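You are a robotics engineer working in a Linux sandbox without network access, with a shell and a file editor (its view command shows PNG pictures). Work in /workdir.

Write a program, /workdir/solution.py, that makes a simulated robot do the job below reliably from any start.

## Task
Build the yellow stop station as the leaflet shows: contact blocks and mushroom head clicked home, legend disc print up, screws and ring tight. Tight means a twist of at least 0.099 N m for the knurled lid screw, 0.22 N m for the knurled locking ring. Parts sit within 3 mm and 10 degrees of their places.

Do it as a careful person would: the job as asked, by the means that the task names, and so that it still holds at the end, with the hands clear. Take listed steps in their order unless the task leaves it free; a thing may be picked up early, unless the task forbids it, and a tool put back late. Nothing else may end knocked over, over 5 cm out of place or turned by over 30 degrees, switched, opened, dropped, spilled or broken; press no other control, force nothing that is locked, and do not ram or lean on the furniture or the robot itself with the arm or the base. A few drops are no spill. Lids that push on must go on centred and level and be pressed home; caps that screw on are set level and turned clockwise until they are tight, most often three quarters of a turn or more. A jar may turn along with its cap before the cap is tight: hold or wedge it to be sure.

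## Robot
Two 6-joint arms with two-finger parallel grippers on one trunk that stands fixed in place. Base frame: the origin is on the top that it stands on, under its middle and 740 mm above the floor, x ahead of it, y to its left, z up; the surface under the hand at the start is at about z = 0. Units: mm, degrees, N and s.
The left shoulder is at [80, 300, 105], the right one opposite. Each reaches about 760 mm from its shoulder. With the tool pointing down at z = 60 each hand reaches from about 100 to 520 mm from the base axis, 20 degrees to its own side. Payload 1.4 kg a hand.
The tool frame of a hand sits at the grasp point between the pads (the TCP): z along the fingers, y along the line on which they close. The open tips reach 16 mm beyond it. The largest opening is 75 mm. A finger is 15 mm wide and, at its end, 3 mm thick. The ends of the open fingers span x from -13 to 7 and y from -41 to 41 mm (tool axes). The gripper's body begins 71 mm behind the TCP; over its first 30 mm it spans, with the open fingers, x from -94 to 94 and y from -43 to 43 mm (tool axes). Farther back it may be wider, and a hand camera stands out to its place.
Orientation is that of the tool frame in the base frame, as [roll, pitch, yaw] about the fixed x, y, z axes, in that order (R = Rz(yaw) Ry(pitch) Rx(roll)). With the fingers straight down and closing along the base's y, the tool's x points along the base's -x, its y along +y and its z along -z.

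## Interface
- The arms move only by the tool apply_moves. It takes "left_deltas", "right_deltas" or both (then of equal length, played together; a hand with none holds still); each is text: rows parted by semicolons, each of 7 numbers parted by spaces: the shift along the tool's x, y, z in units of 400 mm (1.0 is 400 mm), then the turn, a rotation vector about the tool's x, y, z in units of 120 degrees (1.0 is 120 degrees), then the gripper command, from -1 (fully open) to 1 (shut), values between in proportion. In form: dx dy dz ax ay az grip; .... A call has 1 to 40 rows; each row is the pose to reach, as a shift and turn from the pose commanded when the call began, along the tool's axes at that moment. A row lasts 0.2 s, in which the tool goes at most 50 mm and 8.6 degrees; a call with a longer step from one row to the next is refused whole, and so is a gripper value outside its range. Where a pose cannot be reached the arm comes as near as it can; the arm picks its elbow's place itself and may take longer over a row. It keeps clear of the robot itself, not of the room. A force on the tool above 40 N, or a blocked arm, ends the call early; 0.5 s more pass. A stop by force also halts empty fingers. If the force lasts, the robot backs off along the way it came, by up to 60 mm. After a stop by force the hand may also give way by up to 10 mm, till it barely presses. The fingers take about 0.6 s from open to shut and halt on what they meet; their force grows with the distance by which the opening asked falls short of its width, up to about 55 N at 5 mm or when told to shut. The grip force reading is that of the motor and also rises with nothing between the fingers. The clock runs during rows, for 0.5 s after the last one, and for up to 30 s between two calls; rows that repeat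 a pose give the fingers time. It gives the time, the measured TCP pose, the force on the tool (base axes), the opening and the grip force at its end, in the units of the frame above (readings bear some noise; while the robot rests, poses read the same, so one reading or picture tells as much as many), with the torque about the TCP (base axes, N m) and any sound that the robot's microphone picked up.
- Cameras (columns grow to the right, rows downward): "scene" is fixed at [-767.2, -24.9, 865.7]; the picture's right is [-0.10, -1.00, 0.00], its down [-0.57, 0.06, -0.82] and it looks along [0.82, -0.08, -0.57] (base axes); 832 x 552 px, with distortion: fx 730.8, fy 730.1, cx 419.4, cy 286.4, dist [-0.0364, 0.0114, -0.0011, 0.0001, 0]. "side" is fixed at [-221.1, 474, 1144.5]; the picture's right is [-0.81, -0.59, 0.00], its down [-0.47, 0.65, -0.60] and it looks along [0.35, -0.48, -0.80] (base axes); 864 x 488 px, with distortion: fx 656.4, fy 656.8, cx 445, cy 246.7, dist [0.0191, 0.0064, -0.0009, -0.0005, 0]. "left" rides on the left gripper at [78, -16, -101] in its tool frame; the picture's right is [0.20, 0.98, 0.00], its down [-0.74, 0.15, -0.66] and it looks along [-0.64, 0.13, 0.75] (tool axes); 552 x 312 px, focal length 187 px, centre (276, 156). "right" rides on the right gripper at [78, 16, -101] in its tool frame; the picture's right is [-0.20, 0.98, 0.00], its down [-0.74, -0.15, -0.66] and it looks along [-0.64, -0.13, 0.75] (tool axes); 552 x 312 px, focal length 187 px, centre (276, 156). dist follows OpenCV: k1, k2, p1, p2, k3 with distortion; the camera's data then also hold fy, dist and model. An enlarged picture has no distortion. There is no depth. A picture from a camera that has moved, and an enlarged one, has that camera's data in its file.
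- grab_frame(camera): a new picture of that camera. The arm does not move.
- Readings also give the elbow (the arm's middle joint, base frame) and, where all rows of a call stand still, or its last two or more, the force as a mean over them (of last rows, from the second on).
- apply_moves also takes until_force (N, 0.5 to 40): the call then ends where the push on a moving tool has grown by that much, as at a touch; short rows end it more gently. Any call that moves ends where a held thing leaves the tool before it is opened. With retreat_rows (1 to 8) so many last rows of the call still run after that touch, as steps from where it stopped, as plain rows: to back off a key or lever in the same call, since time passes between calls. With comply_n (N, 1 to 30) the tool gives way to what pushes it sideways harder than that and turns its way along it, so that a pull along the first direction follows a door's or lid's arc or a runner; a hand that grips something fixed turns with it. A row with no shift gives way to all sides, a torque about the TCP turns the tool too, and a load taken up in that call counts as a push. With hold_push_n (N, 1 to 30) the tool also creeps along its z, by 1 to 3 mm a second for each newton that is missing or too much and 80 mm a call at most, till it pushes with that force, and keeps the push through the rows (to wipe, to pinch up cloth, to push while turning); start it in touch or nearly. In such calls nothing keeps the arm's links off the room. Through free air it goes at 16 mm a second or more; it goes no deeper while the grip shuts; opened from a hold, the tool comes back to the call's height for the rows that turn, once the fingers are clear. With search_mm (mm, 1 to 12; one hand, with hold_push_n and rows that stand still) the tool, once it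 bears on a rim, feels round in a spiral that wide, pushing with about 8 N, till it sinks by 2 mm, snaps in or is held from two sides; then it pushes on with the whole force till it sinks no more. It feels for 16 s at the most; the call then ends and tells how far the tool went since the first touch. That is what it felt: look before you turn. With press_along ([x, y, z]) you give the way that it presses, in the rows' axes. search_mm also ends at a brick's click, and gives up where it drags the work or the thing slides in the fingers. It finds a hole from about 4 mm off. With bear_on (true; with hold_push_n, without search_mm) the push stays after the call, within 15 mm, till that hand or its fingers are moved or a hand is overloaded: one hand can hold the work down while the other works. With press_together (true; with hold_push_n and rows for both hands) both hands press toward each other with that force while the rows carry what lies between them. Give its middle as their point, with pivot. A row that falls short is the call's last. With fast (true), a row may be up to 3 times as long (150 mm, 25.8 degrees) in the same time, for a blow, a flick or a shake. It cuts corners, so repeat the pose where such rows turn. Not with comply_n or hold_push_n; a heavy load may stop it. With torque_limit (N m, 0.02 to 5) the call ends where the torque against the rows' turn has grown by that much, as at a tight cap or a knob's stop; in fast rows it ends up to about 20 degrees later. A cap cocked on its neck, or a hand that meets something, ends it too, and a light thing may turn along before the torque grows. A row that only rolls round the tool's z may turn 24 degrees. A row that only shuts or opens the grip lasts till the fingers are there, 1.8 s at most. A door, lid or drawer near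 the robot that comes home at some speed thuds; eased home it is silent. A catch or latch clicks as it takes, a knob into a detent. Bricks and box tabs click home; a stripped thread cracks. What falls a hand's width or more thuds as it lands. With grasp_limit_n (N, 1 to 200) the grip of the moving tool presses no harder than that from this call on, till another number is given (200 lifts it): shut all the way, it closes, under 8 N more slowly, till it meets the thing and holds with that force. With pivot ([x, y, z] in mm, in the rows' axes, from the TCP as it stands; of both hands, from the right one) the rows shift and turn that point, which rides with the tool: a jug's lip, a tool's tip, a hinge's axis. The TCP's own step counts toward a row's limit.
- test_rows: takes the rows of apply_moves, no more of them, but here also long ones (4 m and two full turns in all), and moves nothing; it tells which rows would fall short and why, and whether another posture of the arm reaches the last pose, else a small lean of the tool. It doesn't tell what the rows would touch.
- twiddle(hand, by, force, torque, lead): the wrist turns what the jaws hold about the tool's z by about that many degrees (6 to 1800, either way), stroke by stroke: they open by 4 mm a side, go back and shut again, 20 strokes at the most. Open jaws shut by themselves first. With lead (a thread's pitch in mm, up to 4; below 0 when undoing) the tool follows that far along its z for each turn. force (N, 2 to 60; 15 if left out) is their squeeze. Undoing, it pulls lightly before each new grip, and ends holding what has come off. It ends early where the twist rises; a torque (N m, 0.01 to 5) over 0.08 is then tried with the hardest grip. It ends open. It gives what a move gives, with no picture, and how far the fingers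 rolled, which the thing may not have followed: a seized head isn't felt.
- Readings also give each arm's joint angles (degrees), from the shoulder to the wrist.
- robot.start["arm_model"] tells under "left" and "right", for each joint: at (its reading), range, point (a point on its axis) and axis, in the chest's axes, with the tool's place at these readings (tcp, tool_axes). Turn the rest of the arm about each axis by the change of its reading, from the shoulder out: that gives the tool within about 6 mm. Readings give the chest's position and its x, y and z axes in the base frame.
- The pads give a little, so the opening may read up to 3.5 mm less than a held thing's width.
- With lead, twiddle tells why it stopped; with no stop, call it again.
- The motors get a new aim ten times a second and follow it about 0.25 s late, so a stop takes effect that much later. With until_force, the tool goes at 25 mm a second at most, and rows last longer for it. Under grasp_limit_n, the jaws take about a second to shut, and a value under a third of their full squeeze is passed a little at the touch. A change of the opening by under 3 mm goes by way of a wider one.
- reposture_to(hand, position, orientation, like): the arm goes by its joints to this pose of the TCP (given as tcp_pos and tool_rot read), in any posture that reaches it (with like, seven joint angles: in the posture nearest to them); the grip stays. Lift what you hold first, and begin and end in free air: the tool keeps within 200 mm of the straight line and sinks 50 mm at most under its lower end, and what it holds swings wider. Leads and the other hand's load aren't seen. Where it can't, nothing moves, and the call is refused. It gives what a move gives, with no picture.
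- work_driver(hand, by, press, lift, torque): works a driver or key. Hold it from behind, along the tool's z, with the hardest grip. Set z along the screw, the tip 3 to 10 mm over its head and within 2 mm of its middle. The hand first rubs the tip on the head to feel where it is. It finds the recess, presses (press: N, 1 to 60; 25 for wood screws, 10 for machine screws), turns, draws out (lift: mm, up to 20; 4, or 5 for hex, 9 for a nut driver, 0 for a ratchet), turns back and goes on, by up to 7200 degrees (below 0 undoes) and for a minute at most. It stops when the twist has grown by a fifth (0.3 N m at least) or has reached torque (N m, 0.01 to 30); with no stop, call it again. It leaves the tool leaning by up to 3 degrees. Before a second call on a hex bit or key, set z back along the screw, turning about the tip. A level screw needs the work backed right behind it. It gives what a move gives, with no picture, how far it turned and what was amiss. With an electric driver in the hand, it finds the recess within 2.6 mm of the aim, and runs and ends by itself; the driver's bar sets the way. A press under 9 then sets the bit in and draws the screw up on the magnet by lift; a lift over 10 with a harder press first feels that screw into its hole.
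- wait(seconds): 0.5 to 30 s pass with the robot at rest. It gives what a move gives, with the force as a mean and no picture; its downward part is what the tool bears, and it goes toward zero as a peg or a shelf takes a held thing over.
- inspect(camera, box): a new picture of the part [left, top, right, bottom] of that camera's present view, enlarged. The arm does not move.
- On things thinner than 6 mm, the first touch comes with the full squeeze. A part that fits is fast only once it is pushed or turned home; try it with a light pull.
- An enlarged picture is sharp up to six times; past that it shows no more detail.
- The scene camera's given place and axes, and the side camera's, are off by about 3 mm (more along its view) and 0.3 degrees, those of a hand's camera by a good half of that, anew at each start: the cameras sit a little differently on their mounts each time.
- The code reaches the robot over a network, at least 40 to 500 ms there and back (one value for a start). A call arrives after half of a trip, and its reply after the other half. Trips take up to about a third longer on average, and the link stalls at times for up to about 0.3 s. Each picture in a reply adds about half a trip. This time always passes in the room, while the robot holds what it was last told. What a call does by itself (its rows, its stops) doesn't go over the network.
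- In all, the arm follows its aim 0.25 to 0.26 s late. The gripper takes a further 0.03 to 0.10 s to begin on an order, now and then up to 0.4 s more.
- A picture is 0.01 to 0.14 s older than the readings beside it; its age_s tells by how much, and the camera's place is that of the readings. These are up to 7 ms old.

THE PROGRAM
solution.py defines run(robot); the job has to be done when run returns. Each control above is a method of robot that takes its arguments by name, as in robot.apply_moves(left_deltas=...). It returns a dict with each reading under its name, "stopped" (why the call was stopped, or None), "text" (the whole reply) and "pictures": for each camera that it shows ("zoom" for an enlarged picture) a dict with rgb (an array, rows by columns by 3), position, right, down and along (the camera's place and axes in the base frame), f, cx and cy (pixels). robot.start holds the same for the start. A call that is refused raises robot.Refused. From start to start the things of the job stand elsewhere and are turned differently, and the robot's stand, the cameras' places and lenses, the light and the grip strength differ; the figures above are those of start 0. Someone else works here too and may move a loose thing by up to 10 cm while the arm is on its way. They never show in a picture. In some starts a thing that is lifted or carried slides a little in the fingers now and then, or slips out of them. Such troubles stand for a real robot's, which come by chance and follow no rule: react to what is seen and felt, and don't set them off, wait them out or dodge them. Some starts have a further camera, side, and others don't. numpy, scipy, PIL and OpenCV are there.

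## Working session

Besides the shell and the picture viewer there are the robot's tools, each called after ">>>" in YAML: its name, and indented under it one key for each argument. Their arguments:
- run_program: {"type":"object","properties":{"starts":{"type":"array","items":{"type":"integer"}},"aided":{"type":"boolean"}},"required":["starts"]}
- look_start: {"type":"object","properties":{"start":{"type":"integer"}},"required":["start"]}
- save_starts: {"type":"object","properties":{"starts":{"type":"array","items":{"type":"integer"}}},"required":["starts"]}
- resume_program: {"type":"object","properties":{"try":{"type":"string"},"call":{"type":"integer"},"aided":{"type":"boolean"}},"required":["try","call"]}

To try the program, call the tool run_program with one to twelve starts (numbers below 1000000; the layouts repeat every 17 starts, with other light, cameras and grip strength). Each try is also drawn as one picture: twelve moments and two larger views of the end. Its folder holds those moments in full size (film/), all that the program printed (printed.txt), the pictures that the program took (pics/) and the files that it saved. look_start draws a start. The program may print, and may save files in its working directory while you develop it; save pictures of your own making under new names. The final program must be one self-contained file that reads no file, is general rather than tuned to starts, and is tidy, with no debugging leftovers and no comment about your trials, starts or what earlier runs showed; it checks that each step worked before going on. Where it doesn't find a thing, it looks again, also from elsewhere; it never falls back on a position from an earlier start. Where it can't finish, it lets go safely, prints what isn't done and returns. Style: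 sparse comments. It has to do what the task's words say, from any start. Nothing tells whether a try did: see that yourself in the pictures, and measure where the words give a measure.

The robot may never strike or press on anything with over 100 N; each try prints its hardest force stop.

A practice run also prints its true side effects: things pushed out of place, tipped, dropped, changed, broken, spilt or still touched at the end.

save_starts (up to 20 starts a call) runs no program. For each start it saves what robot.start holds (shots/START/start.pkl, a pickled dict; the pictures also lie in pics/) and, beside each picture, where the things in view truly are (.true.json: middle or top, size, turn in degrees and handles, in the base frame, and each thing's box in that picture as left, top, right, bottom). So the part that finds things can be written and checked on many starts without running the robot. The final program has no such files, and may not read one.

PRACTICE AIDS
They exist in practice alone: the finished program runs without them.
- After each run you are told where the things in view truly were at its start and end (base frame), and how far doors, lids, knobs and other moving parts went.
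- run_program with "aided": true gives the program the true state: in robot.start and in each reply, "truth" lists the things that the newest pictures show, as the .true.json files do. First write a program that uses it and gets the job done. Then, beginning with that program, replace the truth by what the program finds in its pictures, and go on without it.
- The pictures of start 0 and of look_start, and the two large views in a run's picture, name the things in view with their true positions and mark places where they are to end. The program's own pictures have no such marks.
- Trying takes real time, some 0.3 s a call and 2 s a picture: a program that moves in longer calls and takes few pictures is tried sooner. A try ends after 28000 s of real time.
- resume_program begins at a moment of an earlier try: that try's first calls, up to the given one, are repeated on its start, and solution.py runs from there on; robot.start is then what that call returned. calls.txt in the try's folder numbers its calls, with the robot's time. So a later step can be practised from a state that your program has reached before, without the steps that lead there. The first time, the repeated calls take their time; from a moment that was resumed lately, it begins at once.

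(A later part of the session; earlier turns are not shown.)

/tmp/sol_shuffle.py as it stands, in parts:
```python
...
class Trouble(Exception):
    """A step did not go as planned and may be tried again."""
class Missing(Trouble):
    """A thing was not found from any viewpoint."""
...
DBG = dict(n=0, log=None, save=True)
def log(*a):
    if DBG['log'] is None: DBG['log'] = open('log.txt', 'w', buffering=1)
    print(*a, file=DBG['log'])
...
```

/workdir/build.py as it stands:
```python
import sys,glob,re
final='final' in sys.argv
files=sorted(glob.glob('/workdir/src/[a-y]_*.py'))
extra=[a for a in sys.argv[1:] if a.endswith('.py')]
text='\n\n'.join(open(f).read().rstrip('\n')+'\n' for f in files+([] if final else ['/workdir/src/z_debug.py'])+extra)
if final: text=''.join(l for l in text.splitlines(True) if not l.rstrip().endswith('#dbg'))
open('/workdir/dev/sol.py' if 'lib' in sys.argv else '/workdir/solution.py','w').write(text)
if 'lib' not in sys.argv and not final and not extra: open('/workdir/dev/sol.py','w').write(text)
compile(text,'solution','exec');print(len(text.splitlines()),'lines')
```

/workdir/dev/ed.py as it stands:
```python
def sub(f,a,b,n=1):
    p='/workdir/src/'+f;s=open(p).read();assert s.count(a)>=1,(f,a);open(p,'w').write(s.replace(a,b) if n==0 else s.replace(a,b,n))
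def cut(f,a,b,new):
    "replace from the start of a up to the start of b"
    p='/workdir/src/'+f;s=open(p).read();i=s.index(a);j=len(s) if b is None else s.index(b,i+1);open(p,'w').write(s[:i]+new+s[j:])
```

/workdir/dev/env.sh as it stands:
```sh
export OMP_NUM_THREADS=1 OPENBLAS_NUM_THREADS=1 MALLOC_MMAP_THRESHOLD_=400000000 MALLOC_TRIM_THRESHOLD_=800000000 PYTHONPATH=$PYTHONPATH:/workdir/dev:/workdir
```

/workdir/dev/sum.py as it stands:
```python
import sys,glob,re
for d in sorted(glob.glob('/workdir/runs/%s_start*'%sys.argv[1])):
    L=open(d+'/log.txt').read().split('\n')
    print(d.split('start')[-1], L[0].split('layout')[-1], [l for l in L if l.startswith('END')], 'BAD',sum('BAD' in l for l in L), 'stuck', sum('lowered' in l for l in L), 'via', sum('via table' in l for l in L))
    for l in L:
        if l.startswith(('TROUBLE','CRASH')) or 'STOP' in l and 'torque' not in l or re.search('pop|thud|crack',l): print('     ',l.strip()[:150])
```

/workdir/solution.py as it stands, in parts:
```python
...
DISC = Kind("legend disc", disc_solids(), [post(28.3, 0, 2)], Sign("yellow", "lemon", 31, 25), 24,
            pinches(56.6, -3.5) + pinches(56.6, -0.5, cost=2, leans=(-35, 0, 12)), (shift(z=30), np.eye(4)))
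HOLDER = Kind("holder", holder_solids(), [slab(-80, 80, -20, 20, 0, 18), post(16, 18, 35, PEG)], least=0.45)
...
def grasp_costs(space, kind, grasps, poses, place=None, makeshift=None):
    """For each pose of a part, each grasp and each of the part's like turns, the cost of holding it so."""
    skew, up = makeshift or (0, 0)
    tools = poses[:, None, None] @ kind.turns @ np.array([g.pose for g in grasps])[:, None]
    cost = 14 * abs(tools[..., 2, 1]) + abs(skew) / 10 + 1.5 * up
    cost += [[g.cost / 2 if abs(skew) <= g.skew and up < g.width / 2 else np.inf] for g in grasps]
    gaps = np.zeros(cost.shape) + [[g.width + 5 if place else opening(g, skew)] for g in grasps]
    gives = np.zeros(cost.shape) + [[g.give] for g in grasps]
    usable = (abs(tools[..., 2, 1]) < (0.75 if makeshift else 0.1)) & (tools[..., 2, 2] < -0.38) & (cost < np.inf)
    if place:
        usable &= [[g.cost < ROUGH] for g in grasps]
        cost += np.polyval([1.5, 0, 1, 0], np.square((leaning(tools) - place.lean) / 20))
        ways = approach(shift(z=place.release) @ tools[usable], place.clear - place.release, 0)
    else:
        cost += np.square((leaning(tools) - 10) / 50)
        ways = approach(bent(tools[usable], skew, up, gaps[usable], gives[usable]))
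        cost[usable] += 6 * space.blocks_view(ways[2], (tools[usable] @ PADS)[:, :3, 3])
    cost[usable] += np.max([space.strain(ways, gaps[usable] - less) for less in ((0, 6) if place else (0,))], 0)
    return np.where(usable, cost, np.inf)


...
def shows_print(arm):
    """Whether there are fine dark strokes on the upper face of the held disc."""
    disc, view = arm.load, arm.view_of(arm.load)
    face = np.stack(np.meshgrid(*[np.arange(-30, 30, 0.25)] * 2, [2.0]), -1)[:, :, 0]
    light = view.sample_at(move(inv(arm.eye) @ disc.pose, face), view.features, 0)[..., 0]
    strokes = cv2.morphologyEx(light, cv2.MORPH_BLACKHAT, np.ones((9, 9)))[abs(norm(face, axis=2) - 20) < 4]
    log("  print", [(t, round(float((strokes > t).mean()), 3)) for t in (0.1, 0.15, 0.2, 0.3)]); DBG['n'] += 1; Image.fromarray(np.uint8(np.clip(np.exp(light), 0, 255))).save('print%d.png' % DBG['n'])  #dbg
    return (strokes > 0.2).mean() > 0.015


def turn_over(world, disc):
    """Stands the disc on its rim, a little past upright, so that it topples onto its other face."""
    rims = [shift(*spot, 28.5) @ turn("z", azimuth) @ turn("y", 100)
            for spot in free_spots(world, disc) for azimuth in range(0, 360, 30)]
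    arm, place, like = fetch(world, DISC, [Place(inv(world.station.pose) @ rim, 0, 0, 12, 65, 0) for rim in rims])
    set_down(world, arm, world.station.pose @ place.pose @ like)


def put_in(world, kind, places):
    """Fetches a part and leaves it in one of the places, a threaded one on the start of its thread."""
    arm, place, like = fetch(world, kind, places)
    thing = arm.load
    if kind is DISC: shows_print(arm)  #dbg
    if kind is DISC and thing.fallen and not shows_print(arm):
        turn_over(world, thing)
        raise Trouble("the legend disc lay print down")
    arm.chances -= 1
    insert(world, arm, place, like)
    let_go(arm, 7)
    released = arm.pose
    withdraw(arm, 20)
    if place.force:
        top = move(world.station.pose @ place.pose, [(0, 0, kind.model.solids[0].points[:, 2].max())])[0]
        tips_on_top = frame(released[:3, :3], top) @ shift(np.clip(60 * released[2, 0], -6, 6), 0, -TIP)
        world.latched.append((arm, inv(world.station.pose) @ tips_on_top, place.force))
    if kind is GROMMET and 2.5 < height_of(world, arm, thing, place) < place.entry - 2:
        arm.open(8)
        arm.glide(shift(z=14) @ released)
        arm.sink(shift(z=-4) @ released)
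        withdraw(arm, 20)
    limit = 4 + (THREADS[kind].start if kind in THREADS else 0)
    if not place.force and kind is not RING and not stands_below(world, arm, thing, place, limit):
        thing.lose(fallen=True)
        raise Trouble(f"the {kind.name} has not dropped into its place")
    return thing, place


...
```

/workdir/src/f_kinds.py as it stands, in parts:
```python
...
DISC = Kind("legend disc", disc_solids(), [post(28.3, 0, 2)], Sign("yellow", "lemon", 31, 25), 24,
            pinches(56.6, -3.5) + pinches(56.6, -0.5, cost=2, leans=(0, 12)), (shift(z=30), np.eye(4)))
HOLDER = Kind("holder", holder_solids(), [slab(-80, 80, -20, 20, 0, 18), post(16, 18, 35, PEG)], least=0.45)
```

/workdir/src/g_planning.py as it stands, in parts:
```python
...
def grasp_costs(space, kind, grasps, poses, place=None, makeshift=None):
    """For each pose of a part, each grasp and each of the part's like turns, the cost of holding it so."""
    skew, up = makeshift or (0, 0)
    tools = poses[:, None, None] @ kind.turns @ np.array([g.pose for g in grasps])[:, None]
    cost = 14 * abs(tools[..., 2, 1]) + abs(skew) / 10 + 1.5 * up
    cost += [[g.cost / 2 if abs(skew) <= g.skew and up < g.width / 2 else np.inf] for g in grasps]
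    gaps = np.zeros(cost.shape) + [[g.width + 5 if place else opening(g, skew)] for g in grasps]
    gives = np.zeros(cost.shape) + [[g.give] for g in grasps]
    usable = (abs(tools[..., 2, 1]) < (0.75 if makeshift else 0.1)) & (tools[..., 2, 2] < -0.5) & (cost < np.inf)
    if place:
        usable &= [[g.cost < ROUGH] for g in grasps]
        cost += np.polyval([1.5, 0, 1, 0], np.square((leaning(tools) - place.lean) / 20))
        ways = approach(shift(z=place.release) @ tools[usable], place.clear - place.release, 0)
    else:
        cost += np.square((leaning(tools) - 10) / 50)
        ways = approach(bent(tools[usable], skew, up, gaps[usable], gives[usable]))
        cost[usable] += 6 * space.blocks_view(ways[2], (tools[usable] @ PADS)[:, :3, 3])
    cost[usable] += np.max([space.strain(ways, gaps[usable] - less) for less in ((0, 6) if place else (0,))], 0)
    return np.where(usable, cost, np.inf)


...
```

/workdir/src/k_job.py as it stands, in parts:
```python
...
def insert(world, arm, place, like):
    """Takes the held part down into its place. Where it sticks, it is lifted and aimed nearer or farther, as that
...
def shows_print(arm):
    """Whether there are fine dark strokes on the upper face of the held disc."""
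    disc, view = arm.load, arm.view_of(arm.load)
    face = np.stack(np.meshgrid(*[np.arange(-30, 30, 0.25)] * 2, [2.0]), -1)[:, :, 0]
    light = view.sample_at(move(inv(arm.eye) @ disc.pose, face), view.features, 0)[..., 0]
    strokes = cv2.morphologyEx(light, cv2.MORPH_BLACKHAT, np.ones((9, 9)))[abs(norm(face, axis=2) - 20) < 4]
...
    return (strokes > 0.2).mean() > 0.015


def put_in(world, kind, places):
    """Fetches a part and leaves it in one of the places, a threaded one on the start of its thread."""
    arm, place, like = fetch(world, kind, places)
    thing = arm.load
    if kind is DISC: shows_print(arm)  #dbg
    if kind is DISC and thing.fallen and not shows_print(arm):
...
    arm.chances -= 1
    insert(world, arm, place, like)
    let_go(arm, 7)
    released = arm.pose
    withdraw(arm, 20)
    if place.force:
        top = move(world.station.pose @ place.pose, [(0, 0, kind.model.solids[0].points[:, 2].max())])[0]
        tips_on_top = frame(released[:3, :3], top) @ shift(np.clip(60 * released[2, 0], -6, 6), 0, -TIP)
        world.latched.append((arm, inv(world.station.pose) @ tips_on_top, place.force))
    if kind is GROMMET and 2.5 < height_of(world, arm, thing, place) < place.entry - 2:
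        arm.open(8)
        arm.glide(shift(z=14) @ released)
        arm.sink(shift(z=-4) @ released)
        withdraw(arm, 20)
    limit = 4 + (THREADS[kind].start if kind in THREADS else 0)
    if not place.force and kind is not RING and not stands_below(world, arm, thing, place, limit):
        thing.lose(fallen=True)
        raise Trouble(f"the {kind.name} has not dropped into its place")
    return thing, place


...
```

```bash
cd /workdir && . dev/env.sh && python3 - <<'E'
import sys; sys.path.insert(0,'dev')
from ed import *
cut('k_job.py','def turn_over','def put_in','')
sub('k_job.py','''        turn_over(world, thing)
        raise Trouble("the legend disc lay print down")
''','''        raise Missing("the print of the legend disc doesn't face up")
''')
sub('k_job.py','''    log("  print", [(t, round(float((strokes > t).mean()), 3)) for t in (0.1, 0.15, 0.2, 0.3)]); DBG['n'] += 1; Image.fromarray(np.uint8(np.clip(np.exp(light), 0, 255))).save('print%d.png' % DBG['n'])  #dbg
''','''    log("  print %.3f" % (strokes > 0.2).mean())  #dbg
''')
sub('f_kinds.py','cost=2, leans=(-35, 0, 12))','cost=2, leans=(0, 12))')
sub('g_planning.py','(tools[..., 2, 2] < -0.38)','(tools[..., 2, 2] < -0.5)')
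E
cat /tmp/shuffle.log | cut -c1-200 | grep -v '^[0-9]* \[[^]]*\]  [0-9]*s$'; wc -l /tmp/shuffle.log; pgrep -af tshuffle; python3 mont.py /tmp/m.png 4 1 runs/056_start4012/print*.png runs/056_start4020/print*.png; sed -n '/^def shows_print/,/^    arm.chances/p' src/k_job.py
```

```text
183 [ 377. -159.] screw@696,-212 r32/46*(-45, 0) r6/-35>4.5 27s
76 /tmp/shuffle.log
def shows_print(arm):
    """Whether there are fine dark strokes on the upper face of the held disc."""
    disc, view = arm.load, arm.view_of(arm.load)
    face = np.stack(np.meshgrid(*[np.arange(-30, 30, 0.25)] * 2, [2.0]), -1)[:, :, 0]
    light = view.sample_at(move(inv(arm.eye) @ disc.pose, face), view.features, 0)[..., 0]
    strokes = cv2.morphologyEx(light, cv2.MORPH_BLACKHAT, np.ones((9, 9)))[abs(norm(face, axis=2) - 20) < 4]
    log("  print %.3f" % (strokes > 0.2).mean())  #dbg
    return (strokes > 0.2).mean() > 0.015


def put_in(world, kind, places):
    """Fetches a part and leaves it in one of the places, a threaded one on the start of its thread."""
    arm, place, like = fetch(world, kind, places)
    thing = arm.load
    if kind is DISC: shows_print(arm)  #dbg
    if kind is DISC and thing.fallen and not shows_print(arm):
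        raise Missing("the print of the legend disc doesn't face up")
    arm.chances -= 1
```

View /tmp/m.png

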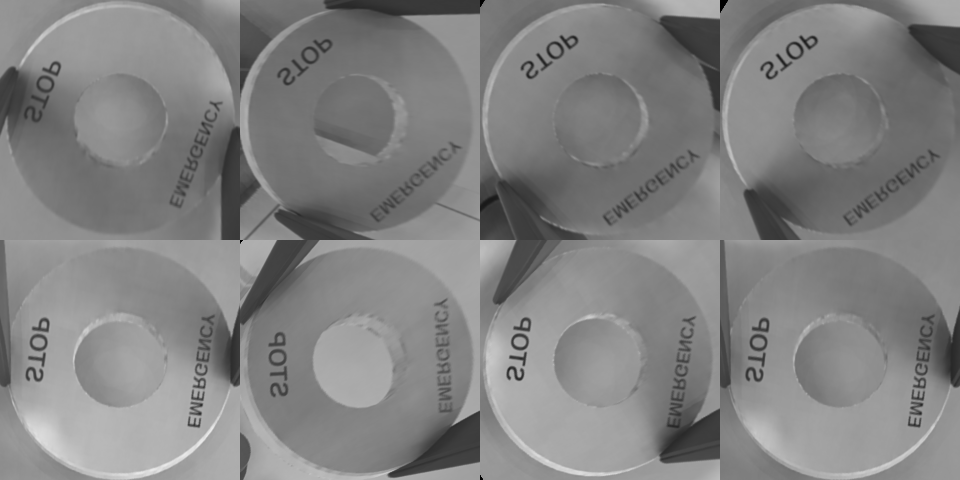

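```bash
cd /workdir && . dev/env.sh && python3 build.py
```

```text
2305 lines
```

>>> run_program:
  starts: [4013,4014,4015,4016,4029,4030,4031,4032,4033,4021,4027,4037]

```text
start 4013: the program ran to its end; ended at 1064 s after 651 calls; force stops 0; side effects: none; picture: runs/057_start4013/film.png
truly, at the start (base frame, mm): stop station base middle [392.0, -185.0, 24.0], turned -45.0 degrees; cable grommet middle [581.0, -196.0, 10.0], turned 150.0 degrees; cable grommet middle [208.0, -38.0, 10.0], turned 84.0 degrees; stop station lid middle [525.0, -410.0, 30.0], turned -124.0 degrees; legend disc middle [599.0, -309.0, 31.0], turned -46.0 degrees; contact block middle [513.0, -127.0, 22.0], turned -154.0 degrees; contact block middle [324.0, -86.0, 22.0], turned -11.0 degrees; contact block middle [281.0, -386.0, 22.0], turned -140.0 degrees; knurled lid screw middle [604.0, -508.0, 8.0], turned 141.0 degrees; knurled lid screw middle [442.0, -325.0, 8.0], turned -145.0 degrees; knurled locking ring middle [234.0, -251.0, 5.0], turned -129.0 degrees; mushroom head middle [138.0, -163.0, 11.0], turned 139.0 degrees; screw holder middle [568.0, -277.0, 18.0], turned -46.0 degrees; stop station leaflet middle [546.0, 38.0, 133.0], turned -45.0 degrees
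truly, at the end (base frame, mm): stop station base middle [392.0, -186.0, 24.0], turned -46.0 degrees; cable grommet middle [367.0, -160.0, 32.0], turned 134.0 degrees; cable grommet middle [416.0, -211.0, 32.0], turned -46.0 degrees; stop station lid middle [391.0, -185.0, 73.0], turned -46.0 degrees; legend disc middle [392.0, -185.0, 78.0], turned -43.0 degrees; contact block middle [380.0, -174.0, 35.0], turned 135.0 degrees; contact block middle [392.0, -186.0, 35.0], turned -46.0 degrees; knurled lid screw middle [353.0, -184.0, 67.0], turned 113.0 degrees; knurled lid screw middle [430.0, -187.0, 67.0], turned 66.0 degrees; knurled locking ring middle [391.0, -185.0, 84.0], turned -126.0 degrees; mushroom head middle [392.0, -185.0, 104.0], turned 139.0 degrees; screw holder middle [568.0, -277.0, 18.0], turned -46.0 degrees; stop station leaflet middle [546.0, 38.0, 133.0], turned -45.0 degrees

start 4014: the program ran to its end; ended at 1046 s after 609 calls; force stops 0; side effects: none; picture: runs/057_start4014/film.png
truly, at the start (base frame, mm): stop station base middle [330.0, -224.0, 24.0], turned -124.0 degrees; cable grommet middle [426.0, -382.0, 10.0], turned -119.0 degrees; cable grommet middle [281.0, -94.0, 10.0], turned -173.0 degrees; stop station lid middle [202.0, -393.0, 30.0], turned -73.0 degrees; legend disc middle [576.0, -313.0, 31.0], turned -31.0 degrees; contact block middle [217.0, -32.0, 22.0], turned -173.0 degrees; contact block middle [113.0, -76.0, 22.0], turned -55.0 degrees; contact block middle [183.0, -122.0, 22.0], turned -115.0 degrees; knurled lid screw middle [240.0, -154.0, 8.0], turned 156.0 degrees; knurled lid screw middle [453.0, -477.0, 8.0], turned 23.0 degrees; knurled locking ring middle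 [617.0, -460.0, 5.0], turned -3.0 degrees; mushroom head middle [157.0, -244.0, 11.0], turned -30.0 degrees; stop station leaflet middle [471.0, 21.0, 133.0], turned -41.0 degrees
truly, at the end (base frame, mm): stop station base middle [329.0, -224.0, 24.0], turned -124.0 degrees; cable grommet middle [310.0, -254.0, 32.0], turned -124.0 degrees; cable grommet middle [349.0, -195.0, 32.0], turned -124.0 degrees; stop station lid middle [330.0, -224.0, 73.0], turned 56.0 degrees; legend disc middle [330.0, -224.0, 78.0], turned -48.0 degrees; contact block middle [339.0, -210.0, 35.0], turned -124.0 degrees; contact block middle [329.0, -224.0, 35.0], turned -124.0 degrees; contact block middle [320.0, -238.0, 35.0], turned -124.0 degrees; knurled lid screw middle [336.0, -262.0, 67.0], turned 59.0 degrees; knurled lid screw middle [323.0, -186.0, 67.0], turned 120.0 degrees; knurled locking ring middle [330.0, -224.0, 84.0], turned -1.0 degrees; mushroom head middle [329.0, -224.0, 104.0], turned 26.0 degrees; stop station leaflet middle [471.0, 21.0, 133.0], turned -41.0 degrees; screw holder middle [538.0, -290.0, 18.0], turned -31.0 degrees

start 4015: the program ran to its end; ended at 1024 s after 629 calls; force stops 0; side effects: none; picture: runs/057_start4015/film.png
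truly, at the start (base frame, mm): stop station base middle [380.0, -214.0, 24.0], turned 47.0 degrees; cable grommet middle [440.0, -133.0, 10.0], turned -3.0 degrees; cable grommet middle [239.0, -36.0, 10.0], turned 127.0 degrees; stop station lid middle [459.0, -444.0, 30.0], turned 30.0 degrees; legend disc middle [576.0, -224.0, 31.0], turned -57.0 degrees; contact block middle [323.0, 17.0, 22.0], turned -90.0 degrees; contact block middle [230.0, -163.0, 22.0], turned 19.0 degrees; contact block middle [291.0, -38.0, 22.0], turned 157.0 degrees; knurled lid screw middle [443.0, -54.0, 8.0], turned 10.0 degrees; knurled lid screw middle [303.0, -128.0, 8.0], turned -99.0 degrees; knurled locking ring middle [608.0, -407.0, 5.0], turned 108.0 degrees; mushroom head middle [70.0, -77.0, 11.0], turned -7.0 degrees; screw holder middle [551.0, -186.0, 18.0], turned -57.0 degrees; stop station leaflet middle [563.0, 18.0, 133.0], turned -46.0 degrees
truly, at the end (base frame, mm): stop station base middle [380.0, -214.0, 24.0], turned 46.0 degrees; cable grommet middle [404.0, -189.0, 32.0], turned 46.0 degrees; cable grommet middle [355.0, -240.0, 32.0], turned 46.0 degrees; stop station lid middle [379.0, -214.0, 73.0], turned 47.0 degrees; legend disc middle [379.0, -214.0, 78.0], turned -25.0 degrees; contact block middle [391.0, -202.0, 35.0], turned -134.0 degrees; contact block middle [380.0, -214.0, 35.0], turned 47.0 degrees; contact block middle [368.0, -226.0, 35.0], turned -134.0 degrees; knurled lid screw middle [380.0, -253.0, 67.0], turned 79.0 degrees; knurled lid screw middle [379.0, -175.0, 67.0], turned 76.0 degrees; knurled locking ring middle [379.0, -214.0, 84.0], turned 113.0 degrees; mushroom head middle [379.0, -214.0, 104.0], turned -50.0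 degrees; screw holder middle [551.0, -186.0, 18.0], turned -57.0 degrees; stop station leaflet middle [563.0, 18.0, 133.0], turned -46.0 degrees

start 4016: the program ran to its end; ended at 988 s after 596 calls; force stops 0; side effects: none; picture: runs/057_start4016/film.png
truly, at the start (base frame, mm): stop station base middle [367.0, -121.0, 24.0], turned -129.0 degrees; cable grommet middle [190.0, 2.0, 10.0], turned 159.0 degrees; cable grommet middle [182.0, -50.0, 10.0], turned 105.0 degrees; stop station lid middle [224.0, -216.0, 30.0], turned 15.0 degrees; legend disc middle [590.0, -229.0, 31.0], turned -26.0 degrees; contact block middle [87.0, 70.0, 22.0], turned -44.0 degrees; contact block middle [264.0, -42.0, 22.0], turned 40.0 degrees; contact block middle [384.0, -244.0, 22.0], turned -48.0 degrees; knurled lid screw middle [319.0, -476.0, 8.0], turned 154.0 degrees; knurled lid screw middle [408.0, -357.0, 8.0], turned -87.0 degrees; knurled locking ring middle [537.0, -454.0, 5.0], turned 114.0 degrees; mushroom head middle [266.0, 26.0, 11.0], turned -131.0 degrees; screw holder middle [549.0, -209.0, 18.0], turned -26.0 degrees; stop station leaflet middle [520.0, 67.0, 133.0], turned -44.0 degrees
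truly, at the end (base frame, mm): stop station base middle [368.0, -121.0, 24.0], turned -129.0 degrees; cable grommet middle [345.0, -148.0, 32.0], turned -129.0 degrees; cable grommet middle [390.0, -93.0, 32.0], turned 51.0 degrees; stop station lid middle [367.0, -121.0, 73.0], turned 51.0 degrees; legend disc middle [367.0, -121.0, 78.0], turned 13.0 degrees; contact block middle [378.0, -108.0, 35.0], turned -129.0 degrees; contact block middle [368.0, -121.0, 35.0], turned 51.0 degrees; contact block middle [357.0, -134.0, 35.0], turned 51.0 degrees; knurled lid screw middle [371.0, -160.0, 67.0], turned 83.0 degrees; knurled lid screw middle [364.0, -82.0, 67.0], turned 108.0 degrees; knurled locking ring middle [367.0, -121.0, 84.0], turned 139.0 degrees; mushroom head middle [367.0, -121.0, 104.0], turned -157.0 degrees; stop station leaflet middle [520.0, 67.0, 133.0], turned -44.0 degrees; screw holder middle [549.0, -209.0, 18.0], turned -27.0 degrees

start 4029: the program crashed; ended at 154 s after 112 calls; force stops 0; side effects: sb block2 is still touched; picture: runs/057_start4029/film.png
truly, at the start (base frame, mm): stop station base middle [303.0, -132.0, 24.0], turned -140.0 degrees; cable grommet middle [180.0, -248.0, 10.0], turned 58.0 degrees; cable grommet middle [343.0, 2.0, 10.0], turned 125.0 degrees; stop station lid middle [305.0, -316.0, 30.0], turned -141.0 degrees; legend disc middle [547.0, -170.0, 31.0], turned -50.0 degrees; contact block middle [188.0, 37.0, 22.0], turned -18.0 degrees; contact block middle [244.0, -24.0, 22.0], turned -46.0 degrees; contact block middle [137.0, -93.0, 22.0], turned 30.0 degrees; knurled lid screw middle [114.0, -204.0, 8.0], turned 25.0 degrees; knurled lid screw middle [487.0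, -312.0, 8.0], turned 166.0 degrees; knurled locking ring middle [393.0, -243.0, 5.0], turned 101.0 degrees; mushroom head middle [104.0, 41.0, 11.0], turned -49.0 degrees; screw holder middle [519.0, -135.0, 18.0], turned -50.0 degrees; stop station leaflet middle [525.0, 63.0, 133.0], turned -45.0 degrees
truly, at the end (base frame, mm): stop station base middle [303.0, -132.0, 24.0], turned -140.0 degrees; cable grommet middle [180.0, -248.0, 10.0], turned 58.0 degrees; cable grommet middle [343.0, 2.0, 10.0], turned 125.0 degrees; stop station lid middle [305.0, -316.0, 30.0], turned -141.0 degrees; legend disc middle [547.0, -170.0, 31.0], turned -50.0 degrees; contact block middle [188.0, 37.0, 22.0], turned -18.0 degrees; contact block middle [244.0, -24.0, 22.0], turned -46.0 degrees; contact block middle [300.0, -134.0, 43.0], turned 40.0 degrees; knurled lid screw middle [114.0, -204.0, 8.0], turned 25.0 degrees; knurled lid screw middle [487.0, -312.0, 8.0], turned 166.0 degrees; knurled locking ring middle [393.0, -243.0, 5.0], turned 101.0 degrees; mushroom head middle [104.0, 41.0, 11.0], turned -49.0 degrees; screw holder middle [519.0, -135.0, 18.0], turned -50.0 degrees; stop station leaflet middle [525.0, 63.0, 133.0], turned -45.0 degrees
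CRASH
Traceback (most recent call last):
  File "solution.py", line 2277, in run
    stand_clear(world)
    ~~~~~~~~~~~^^^^^^^
  File "solution.py", line 2176, in stand_clear
    set_down(world, arm, choose_stopover(world, arm, STEPS[len(world.filled)][1]))
                         ~~~~~~~~~~~~~~~^^^^^^^^^^^^^^^^^^^^^^^^^^^^^^^^^^^^^^^^^
  File "solution.py", line 1248, in choose_stopover
    ends = np.array([fitting_costs(either, kind, kind.grasps, places).min((0, 2)) for either in spaces])
                     ~~~~~~~~~~~~~^^^^^^^^^^^^^^^^^^^^^^^^^^^^^^^^^^^
  File "solution.py", line 1168, in fitting_costs
    station = space.arm.world.station.pose
              ^^^^^^^^^^^^^^^^^^^^^^^^^^^^
  File "solution.py", line 532, in pose
    return self.hand.pose @ self.local if self.hand else self.local
                                                         ^^^^^^^^^^
  File "solution.py", line 526, in local
    self.anchor = self.anchor @ twist(self.belief.mean[self.index])
                  ~~~~~~~~~~~~^~~~~~~~~~~~~~~~~~~~~~~~~~~~~~~~~~~~~
ValueError: matmul: Input operand 0 does not have enough dimensions (has 0, gufunc core with signature (n?,k),(k,m?)->(n?,m?) requires 1)

start 4030: the program ran to its end; ended at 1041 s after 615 calls; force stops 0; side effects: none; picture: runs/057_start4030/film.png
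truly, at the start (base frame, mm): stop station base middle [392.0, -185.0, 24.0], turned -45.0 degrees; cable grommet middle [581.0, -196.0, 10.0], turned 150.0 degrees; cable grommet middle [208.0, -38.0, 10.0], turned 84.0 degrees; stop station lid middle [525.0, -410.0, 30.0], turned -124.0 degrees; legend disc middle [599.0, -309.0, 31.0], turned -46.0 degrees; contact block middle [513.0, -127.0, 22.0], turned -154.0 degrees; contact block middle [324.0, -86.0, 22.0], turned -11.0 degrees; contact block middle [281.0, -386.0, 22.0], turned -140.0 degrees; knurled lid screw middle [604.0, -508.0, 8.0], turned 141.0 degrees; knurled lid screw middle [442.0, -325.0, 8.0], turned -145.0 degrees; knurled locking ring middle [234.0, -251.0, 5.0], turned -129.0 degrees; mushroom head middle [138.0, -163.0, 11.0], turned 139.0 degrees; screw holder middle [568.0, -277.0, 18.0], turned -46.0 degrees; stop station leaflet middle [546.0, 38.0, 133.0], turned -45.0 degrees
truly, at the end (base frame, mm): stop station base middle [392.0, -185.0, 24.0], turned -45.0 degrees; cable grommet middle [417.0, -211.0, 32.0], turned 134.0 degrees; cable grommet middle [367.0, -160.0, 32.0], turned -46.0 degrees; stop station lid middle [391.0, -185.0, 73.0], turned -45.0 degrees; legend disc middle [392.0, -185.0, 78.0], turned -45.0 degrees; contact block middle [379.0, -173.0, 35.0], turned 135.0 degrees; contact block middle [392.0, -185.0, 35.0], turned -45.0 degrees; contact block middle [403.0, -198.0, 35.0], turned 135.0 degrees; knurled lid screw middle [353.0, -184.0, 67.0], turned 109.0 degrees; knurled lid screw middle [430.0, -186.0, 67.0], turned 68.0 degrees; knurled locking ring middle [391.0, -185.0, 84.0], turned -122.0 degrees; mushroom head middle [392.0, -185.0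, 104.0], turned 126.0 degrees; screw holder middle [568.0, -277.0, 18.0], turned -46.0 degrees; stop station leaflet middle [546.0, 38.0, 133.0], turned -45.0 degrees

start 4031: the program ran to its end; ended at 1196 s after 655 calls; force stops 0; side effects: none; picture: runs/057_start4031/film.png
truly, at the start (base frame, mm): stop station base middle [330.0, -224.0, 24.0], turned -124.0 degrees; cable grommet middle [426.0, -382.0, 10.0], turned -119.0 degrees; cable grommet middle [281.0, -94.0, 10.0], turned -173.0 degrees; stop station lid middle [202.0, -393.0, 30.0], turned -73.0 degrees; legend disc middle [576.0, -313.0, 31.0], turned -31.0 degrees; contact block middle [217.0, -32.0, 22.0], turned -173.0 degrees; contact block middle [113.0, -76.0, 22.0], turned -55.0 degrees; contact block middle [183.0, -122.0, 22.0], turned -115.0 degrees; knurled lid screw middle [240.0, -154.0, 8.0], turned 156.0 degrees; knurled lid screw middle [453.0, -477.0, 8.0], turned 23.0 degrees; knurled locking ring middle [617.0, -460.0, 5.0], turned -3.0 degrees; mushroom head middle [157.0, -244.0, 11.0], turned -30.0 degrees; stop station leaflet middle [471.0, 21.0, 133.0], turned -41.0 degrees
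truly, at the end (base frame, mm): stop station base middle [330.0, -224.0, 24.0], turned -124.0 degrees; cable grommet middle [310.0, -253.0, 32.0], turned -125.0 degrees; cable grommet middle [349.0, -194.0, 32.0], turned -124.0 degrees; stop station lid middle [330.0, -224.0, 73.0], turned 56.0 degrees; legend disc middle [329.0, -224.0, 78.0], turned -50.0 degrees; contact block middle [339.0, -210.0, 35.0], turned -124.0 degrees; contact block middle [330.0, -224.0, 35.0], turned -124.0 degrees; contact block middle [320.0, -238.0, 35.0], turned -124.0 degrees; knurled lid screw middle [323.0, -186.0, 67.0], turned 97.0 degrees; knurled lid screw middle [336.0, -262.0, 67.0], turned 56.0 degrees; knurled locking ring middle [330.0, -224.0, 84.0], turned -3.0 degrees; mushroom head middle [330.0, -224.0, 104.0], turned 12.0 degrees; stop station leaflet middle [471.0, 21.0, 133.0], turned -41.0 degrees; screw holder middle [538.0, -290.0, 18.0], turned -31.0 degrees
the screw is not where it should be; trying again

start 4032: the program ran to its end; ended at 1221 s after 623 calls; force stops 0; side effects: none; picture: runs/057_start4032/film.png
truly, at the start (base frame, mm): stop station base middle [380.0, -214.0, 24.0], turned 47.0 degrees; cable grommet middle [440.0, -133.0, 10.0], turned -3.0 degrees; cable grommet middle [239.0, -36.0, 10.0], turned 127.0 degrees; stop station lid middle [459.0, -444.0, 30.0], turned 30.0 degrees; legend disc middle [576.0, -224.0, 31.0], turned -57.0 degrees; contact block middle [323.0, 17.0, 22.0], turned -90.0 degrees; contact block middle [230.0, -163.0, 22.0], turned 19.0 degrees; contact block middle [291.0, -38.0, 22.0], turned 157.0 degrees; knurled lid screw middle [443.0, -54.0, 8.0], turned 10.0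 degrees; knurled lid screw middle [303.0, -128.0, 8.0], turned -99.0 degrees; knurled locking ring middle [608.0, -407.0, 5.0], turned 108.0 degrees; mushroom head middle [70.0, -77.0, 11.0], turned -7.0 degrees; screw holder middle [551.0, -186.0, 18.0], turned -57.0 degrees; stop station leaflet middle [563.0, 18.0, 133.0], turned -46.0 degrees
truly, at the end (base frame, mm): stop station base middle [380.0, -214.0, 24.0], turned 46.0 degrees; cable grommet middle [404.0, -189.0, 32.0], turned 46.0 degrees; cable grommet middle [355.0, -240.0, 32.0], turned 46.0 degrees; stop station lid middle [379.0, -214.0, 73.0], turned 46.0 degrees; legend disc middle [379.0, -214.0, 78.0], turned -26.0 degrees; contact block middle [391.0, -202.0, 35.0], turned -134.0 degrees; contact block middle [380.0, -214.0, 35.0], turned 47.0 degrees; contact block middle [368.0, -227.0, 35.0], turned -134.0 degrees; knurled lid screw middle [380.0, -253.0, 67.0], turned 56.0 degrees; knurled lid screw middle [379.0, -175.0, 67.0], turned 75.0 degrees; knurled locking ring middle [379.0, -214.0, 84.0], turned 115.0 degrees; mushroom head middle [379.0, -214.0, 104.0], turned -50.0 degrees; screw holder middle [551.0, -186.0, 18.0], turned -57.0 degrees; stop station leaflet middle [563.0, 18.0, 133.0], turned -46.0 degrees
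the lid is not where it should be; trying again

start 4033: the program ran to its end; ended at 1227 s after 667 calls; force stops 0; side effects: none; picture: runs/057_start4033/film.png
truly, at the start (base frame, mm): stop station base middle [367.0, -121.0, 24.0], turned -129.0 degrees; cable grommet middle [190.0, 2.0, 10.0], turned 159.0 degrees; cable grommet middle [182.0, -50.0, 10.0], turned 105.0 degrees; stop station lid middle [224.0, -216.0, 30.0], turned 15.0 degrees; legend disc middle [590.0, -229.0, 31.0], turned -26.0 degrees; contact block middle [87.0, 70.0, 22.0], turned -44.0 degrees; contact block middle [264.0, -42.0, 22.0], turned 40.0 degrees; contact block middle [384.0, -244.0, 22.0], turned -48.0 degrees; knurled lid screw middle [319.0, -476.0, 8.0], turned 154.0 degrees; knurled lid screw middle [408.0, -357.0, 8.0], turned -87.0 degrees; knurled locking ring middle [537.0, -454.0, 5.0], turned 114.0 degrees; mushroom head middle [266.0, 26.0, 11.0], turned -131.0 degrees; screw holder middle [549.0, -209.0, 18.0], turned -26.0 degrees; stop station leaflet middle [520.0, 67.0, 133.0], turned -44.0 degrees
truly, at the end (base frame, mm): stop station base middle [367.0, -121.0, 24.0], turned -129.0 degrees; cable grommet middle [390.0, -94.0, 32.0], turned -130.0 degrees; cable grommet middle [345.0, -149.0, 32.0], turned 51.0 degrees; stop station lid middle [368.0, -121.0, 73.0], turned 51.0 degrees; legend disc middle [367.0, -121.0, 78.0], turned 15.0 degrees; contact block middle [378.0, -108.0, 35.0], turned -129.0 degrees; contact block middle [367.0, -121.0, 35.0], turned 51.0 degrees; contact block middle [356.0, -134.0, 35.0], turned 51.0 degrees; knurled lid screw middle [364.0, -82.0, 67.0], turned 96.0 degrees;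 knurled lid screw middle [370.0, -160.0, 67.0], turned 95.0 degrees; knurled locking ring middle [368.0, -121.0, 84.0], turned 138.0 degrees; mushroom head middle [368.0, -121.0, 104.0], turned -155.0 degrees; stop station leaflet middle [520.0, 67.0, 133.0], turned -44.0 degrees; screw holder middle [549.0, -209.0, 18.0], turned -27.0 degrees

start 4021: the program ran to its end; ended at 1455 s after 865 calls; force stops 0; side effects: none; picture: runs/057_start4021/film.png
truly, at the start (base frame, mm): stop station base middle [305.0, 83.0, 24.0], turned 73.0 degrees; cable grommet middle [451.0, 148.0, 10.0], turned 71.0 degrees; cable grommet middle [204.0, 317.0, 10.0], turned -145.0 degrees; stop station lid middle [321.0, -208.0, 30.0], turned -87.0 degrees; legend disc middle [453.0, -119.0, 31.0], turned -85.0 degrees; contact block middle [204.0, 253.0, 22.0], turned 163.0 degrees; contact block middle [288.0, 380.0, 22.0], turned 149.0 degrees; contact block middle [186.0, -1.0, 22.0], turned -28.0 degrees; knurled lid screw middle [440.0, 106.0, 8.0], turned -76.0 degrees; knurled lid screw middle [155.0, -189.0, 8.0], turned -28.0 degrees; knurled locking ring middle [343.0, -96.0, 5.0], turned 64.0 degrees; mushroom head middle [176.0, 378.0, 11.0], turned 47.0 degrees; screw holder middle [448.0, -74.0, 18.0], turned -85.0 degrees; stop station leaflet middle [610.0, 84.0, 133.0], turned -89.0 degrees
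truly, at the end (base frame, mm): stop station base middle [305.0, 83.0, 24.0], turned 73.0 degrees; cable grommet middle [295.0, 50.0, 32.0], turned 73.0 degrees; cable grommet middle [315.0, 117.0, 32.0], turned 73.0 degrees; stop station lid middle [305.0, 84.0, 73.0], turned -107.0 degrees; legend disc middle [304.0, 84.0, 78.0], turned -57.0 degrees; contact block middle [300.0, 67.0, 35.0], turned 73.0 degrees; contact block middle [305.0, 83.0, 35.0], turned 73.0 degrees; contact block middle [310.0, 100.0, 35.0], turned -107.0 degrees; knurled lid screw middle [287.0, 118.0, 67.0], turned 108.0 degrees; knurled lid screw middle [323.0, 49.0, 67.0], turned 90.0 degrees; knurled locking ring middle [305.0, 84.0, 84.0], turned 95.0 degrees; mushroom head middle [305.0, 84.0, 104.0], turned -45.0 degrees; screw holder middle [448.0, -74.0, 18.0], turned -85.0 degrees
the screw is not where it should be; trying again
the screw is not where it should be; trying again
the screw doesn't go in; trying again
the screw doesn't go in; trying again

start 4027: the program ran to its end; ended at 1077 s after 708 calls; force stops 0; side effects: none; picture: runs/057_start4027/film.png
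truly, at the start (base frame, mm): stop station base middle [378.0, -187.0, 24.0], turned -45.0 degrees; cable grommet middle [547.0, -156.0, 10.0], turned 147.0 degrees; cable grommet middle [410.0, -46.0, 10.0], turned 10.0 degrees; stop station lid middle [417.0, -453.0, 30.0], turned -19.0 degrees; legend disc middle [577.0, -294.0, 31.0], turned -40.0 degrees; contact block middle [236.0, -14.0, 22.0], turned 112.0 degrees; contact block middle [501.0, -129.0, 22.0], turned -10.0 degrees; contact block middle [439.0, -90.0, 22.0], turned 98.0 degrees; knurled lid screw middle [314.0, -106.0, 8.0], turned 143.0 degrees; knurled lid screw middle [733.0, -292.0, 8.0], turned 148.0 degrees; knurled locking ring middle [536.0, -363.0, 5.0], turned 159.0 degrees; mushroom head middle [344.0, -14.0, 11.0], turned -171.0 degrees; screw holder middle [542.0, -265.0, 18.0], turned -40.0 degrees; stop station leaflet middle [610.0, -31.0, 133.0], turned -48.0 degrees
truly, at the end (base frame, mm): stop station base middle [378.0, -188.0, 24.0], turned -44.0 degrees; cable grommet middle [353.0, -163.0, 32.0], turned 135.0 degrees; cable grommet middle [403.0, -212.0, 32.0], turned -44.0 degrees; stop station lid middle [378.0, -188.0, 73.0], turned -44.0 degrees; legend disc middle [577.0, -294.0, 31.0], turned -40.0 degrees; contact block middle [390.0, -200.0, 35.0], turned -45.0 degrees; contact block middle [378.0, -188.0, 35.0], turned -44.0 degrees; contact block middle [366.0, -176.0, 35.0], turned -44.0 degrees; knurled lid screw middle [417.0, -188.0, 67.0], turned 67.0 degrees; knurled lid screw middle [339.0, -187.0, 67.0], turned 150.0 degrees; knurled locking ring middle [536.0, -363.0, 5.0], turned 159.0 degrees; mushroom head middle [344.0, -14.0, 11.0],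 turned -171.0 degrees; screw holder middle [542.0, -265.0, 18.0], turned -40.0 degrees
the screw was not grasped; trying again
the legend disc or the base is not to be seen; trying again
the legend disc or the base is not to be seen; trying again
the legend disc or the base is not to be seen; trying again
the legend disc or the base is not to be seen; giving up
Not done the legend disc or the base is not to be seen 8

start 4037: the program ran to its end; ended at 1090 s after 648 calls; force stops 0; side effects: none; picture: runs/057_start4037/film.png
truly, at the start (base frame, mm): stop station base middle [282.0, 74.0, 24.0], turned -121.0 degrees; cable grommet middle [378.0, 215.0, 10.0], turned 171.0 degrees; cable grommet middle [398.0, 95.0, 10.0], turned 49.0 degrees; stop station lid middle [443.0, -248.0, 30.0], turned -46.0 degrees; legend disc middle [432.0, -126.0, 31.0], turned -93.0 degrees; contact block middle [186.0, 219.0, 22.0], turned -171.0 degrees; contact block middle [470.0, 376.0, 22.0], turned -21.0 degrees; contact block middle [312.0, 265.0, 22.0], turned -54.0 degrees; knurled lid screw middle [165.0, -100.0, 8.0], turned 100.0 degrees; knurled lid screw middle [340.0, -133.0, 8.0], turned 110.0 degrees; knurled locking ring middle [326.0, -227.0, 5.0], turned -39.0 degrees; mushroom head middle [427.0, 251.0, 11.0], turned -13.0 degrees; screw holder middle [434.0, -81.0, 18.0], turned -93.0 degrees; stop station leaflet middle [584.0, 120.0, 133.0], turned -87.0 degrees
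truly, at the end (base frame, mm): stop station base middle [281.0, 74.0, 24.0], turned -121.0 degrees; cable grommet middle [299.0, 105.0, 32.0], turned 59.0 degrees; cable grommet middle [263.0, 44.0, 32.0], turned -121.0 degrees; stop station lid middle [281.0, 75.0, 73.0], turned 59.0 degrees; legend disc middle [281.0, 75.0, 78.0], turned -53.0 degrees; contact block middle [290.0, 89.0, 35.0], turned -121.0 degrees; contact block middle [281.0, 74.0, 35.0], turned -121.0 degrees; contact block middle [272.0, 60.0, 35.0], turned -121.0 degrees; knurled lid screw middle [272.0, 112.0, 67.0], turned -104.0 degrees; knurled lid screw middle [290.0, 36.0, 67.0], turned 20.0 degrees; knurled locking ring middle [281.0, 75.0, 84.0], turned -20.0 degrees; mushroom head middle [281.0, 75.0, 104.0], turned -74.0 degrees; screw holder middle [435.0, -81.0, 18.0], turned -93.0 degrees
the grommet is not where it should be; trying again
```

```bash
cd /workdir && . dev/env.sh && python3 dev/sum.py 057; grep -h '  print' runs/057*/log.txt | tr '\n' ' '
```

```text
4013  1 ['scene', 'side'] ['END 11 t=1064 cpu 92 rss 231'] BAD 0 stuck 15 via 2
4014  2 ['scene'] ['END 11 t=1046 cpu 87 rss 220'] BAD 0 stuck 16 via 3
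4015  3 ['scene', 'side'] ['END 11 t=1024 cpu 81 rss 231'] BAD 0 stuck 17 via 2
4016  4 ['scene'] ['END 11 t=988 cpu 72 rss 222'] BAD 0 stuck 13 via 1
4021  9 ['scene', 'side'] ['END 11 t=1455 cpu 129 rss 230'] BAD 3 stuck 32 via 4
      TROUBLE the screw is not where it should be t=382
      TROUBLE the screw is not where it should be t=516
      TROUBLE the screw doesn't go in t=867
      TROUBLE the screw doesn't go in t=924
4027  15 ['scene', 'side'] ['END 8 t=1077 cpu 122 rss 229'] BAD 0 stuck 10 via 3
      TROUBLE the screw was not grasped t=561
      TROUBLE the legend disc or the base is not to be seen t=845
      TROUBLE the legend disc or the base is not to be seen t=922
      TROUBLE the legend disc or the base is not to be seen t=995
      TROUBLE the legend disc or the base is not to be seen t=1068
4029  0 ['scene', 'side'] [] BAD 1 stuck 0 via 0
      CRASH Traceback (most recent call last):
4030  1 ['scene'] ['END 11 t=1041 cpu 80 rss 219'] BAD 0 stuck 13 via 2
      SOUND right 95.0 ['heard: pop']
      SOUND right 108.6 ['heard: pop']
4031  2 ['scene', 'side'] ['END 11 t=1195 cpu 99 rss 231'] BAD 1 stuck 13 via 4
      TROUBLE the screw is not where it should be t=396
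4032  3 ['scene'] ['END 11 t=1221 cpu 81 rss 220'] BAD 1 stuck 15 via 2
      TROUBLE the lid is not where it should be t=396
4033  4 ['scene', 'side'] ['END 11 t=1227 cpu 83 rss 229'] BAD 0 stuck 18 via 1
4037  8 ['scene', 'side'] ['END 11 t=1090 cpu 78 rss 230'] BAD 1 stuck 17 via 1
      TROUBLE the grommet is not where it should be t=253
      STOP left 1081.3 None ["left hand out of reach, approached as far as the arm can: row 1 (row 1: the arm can't take that pose from this posture; short 
  print 0.050   print 0.064   print 0.065   print 0.048   print 0.055   print 0.067   print 0.045   print 0.074   print 0.050   print 0.061 
```

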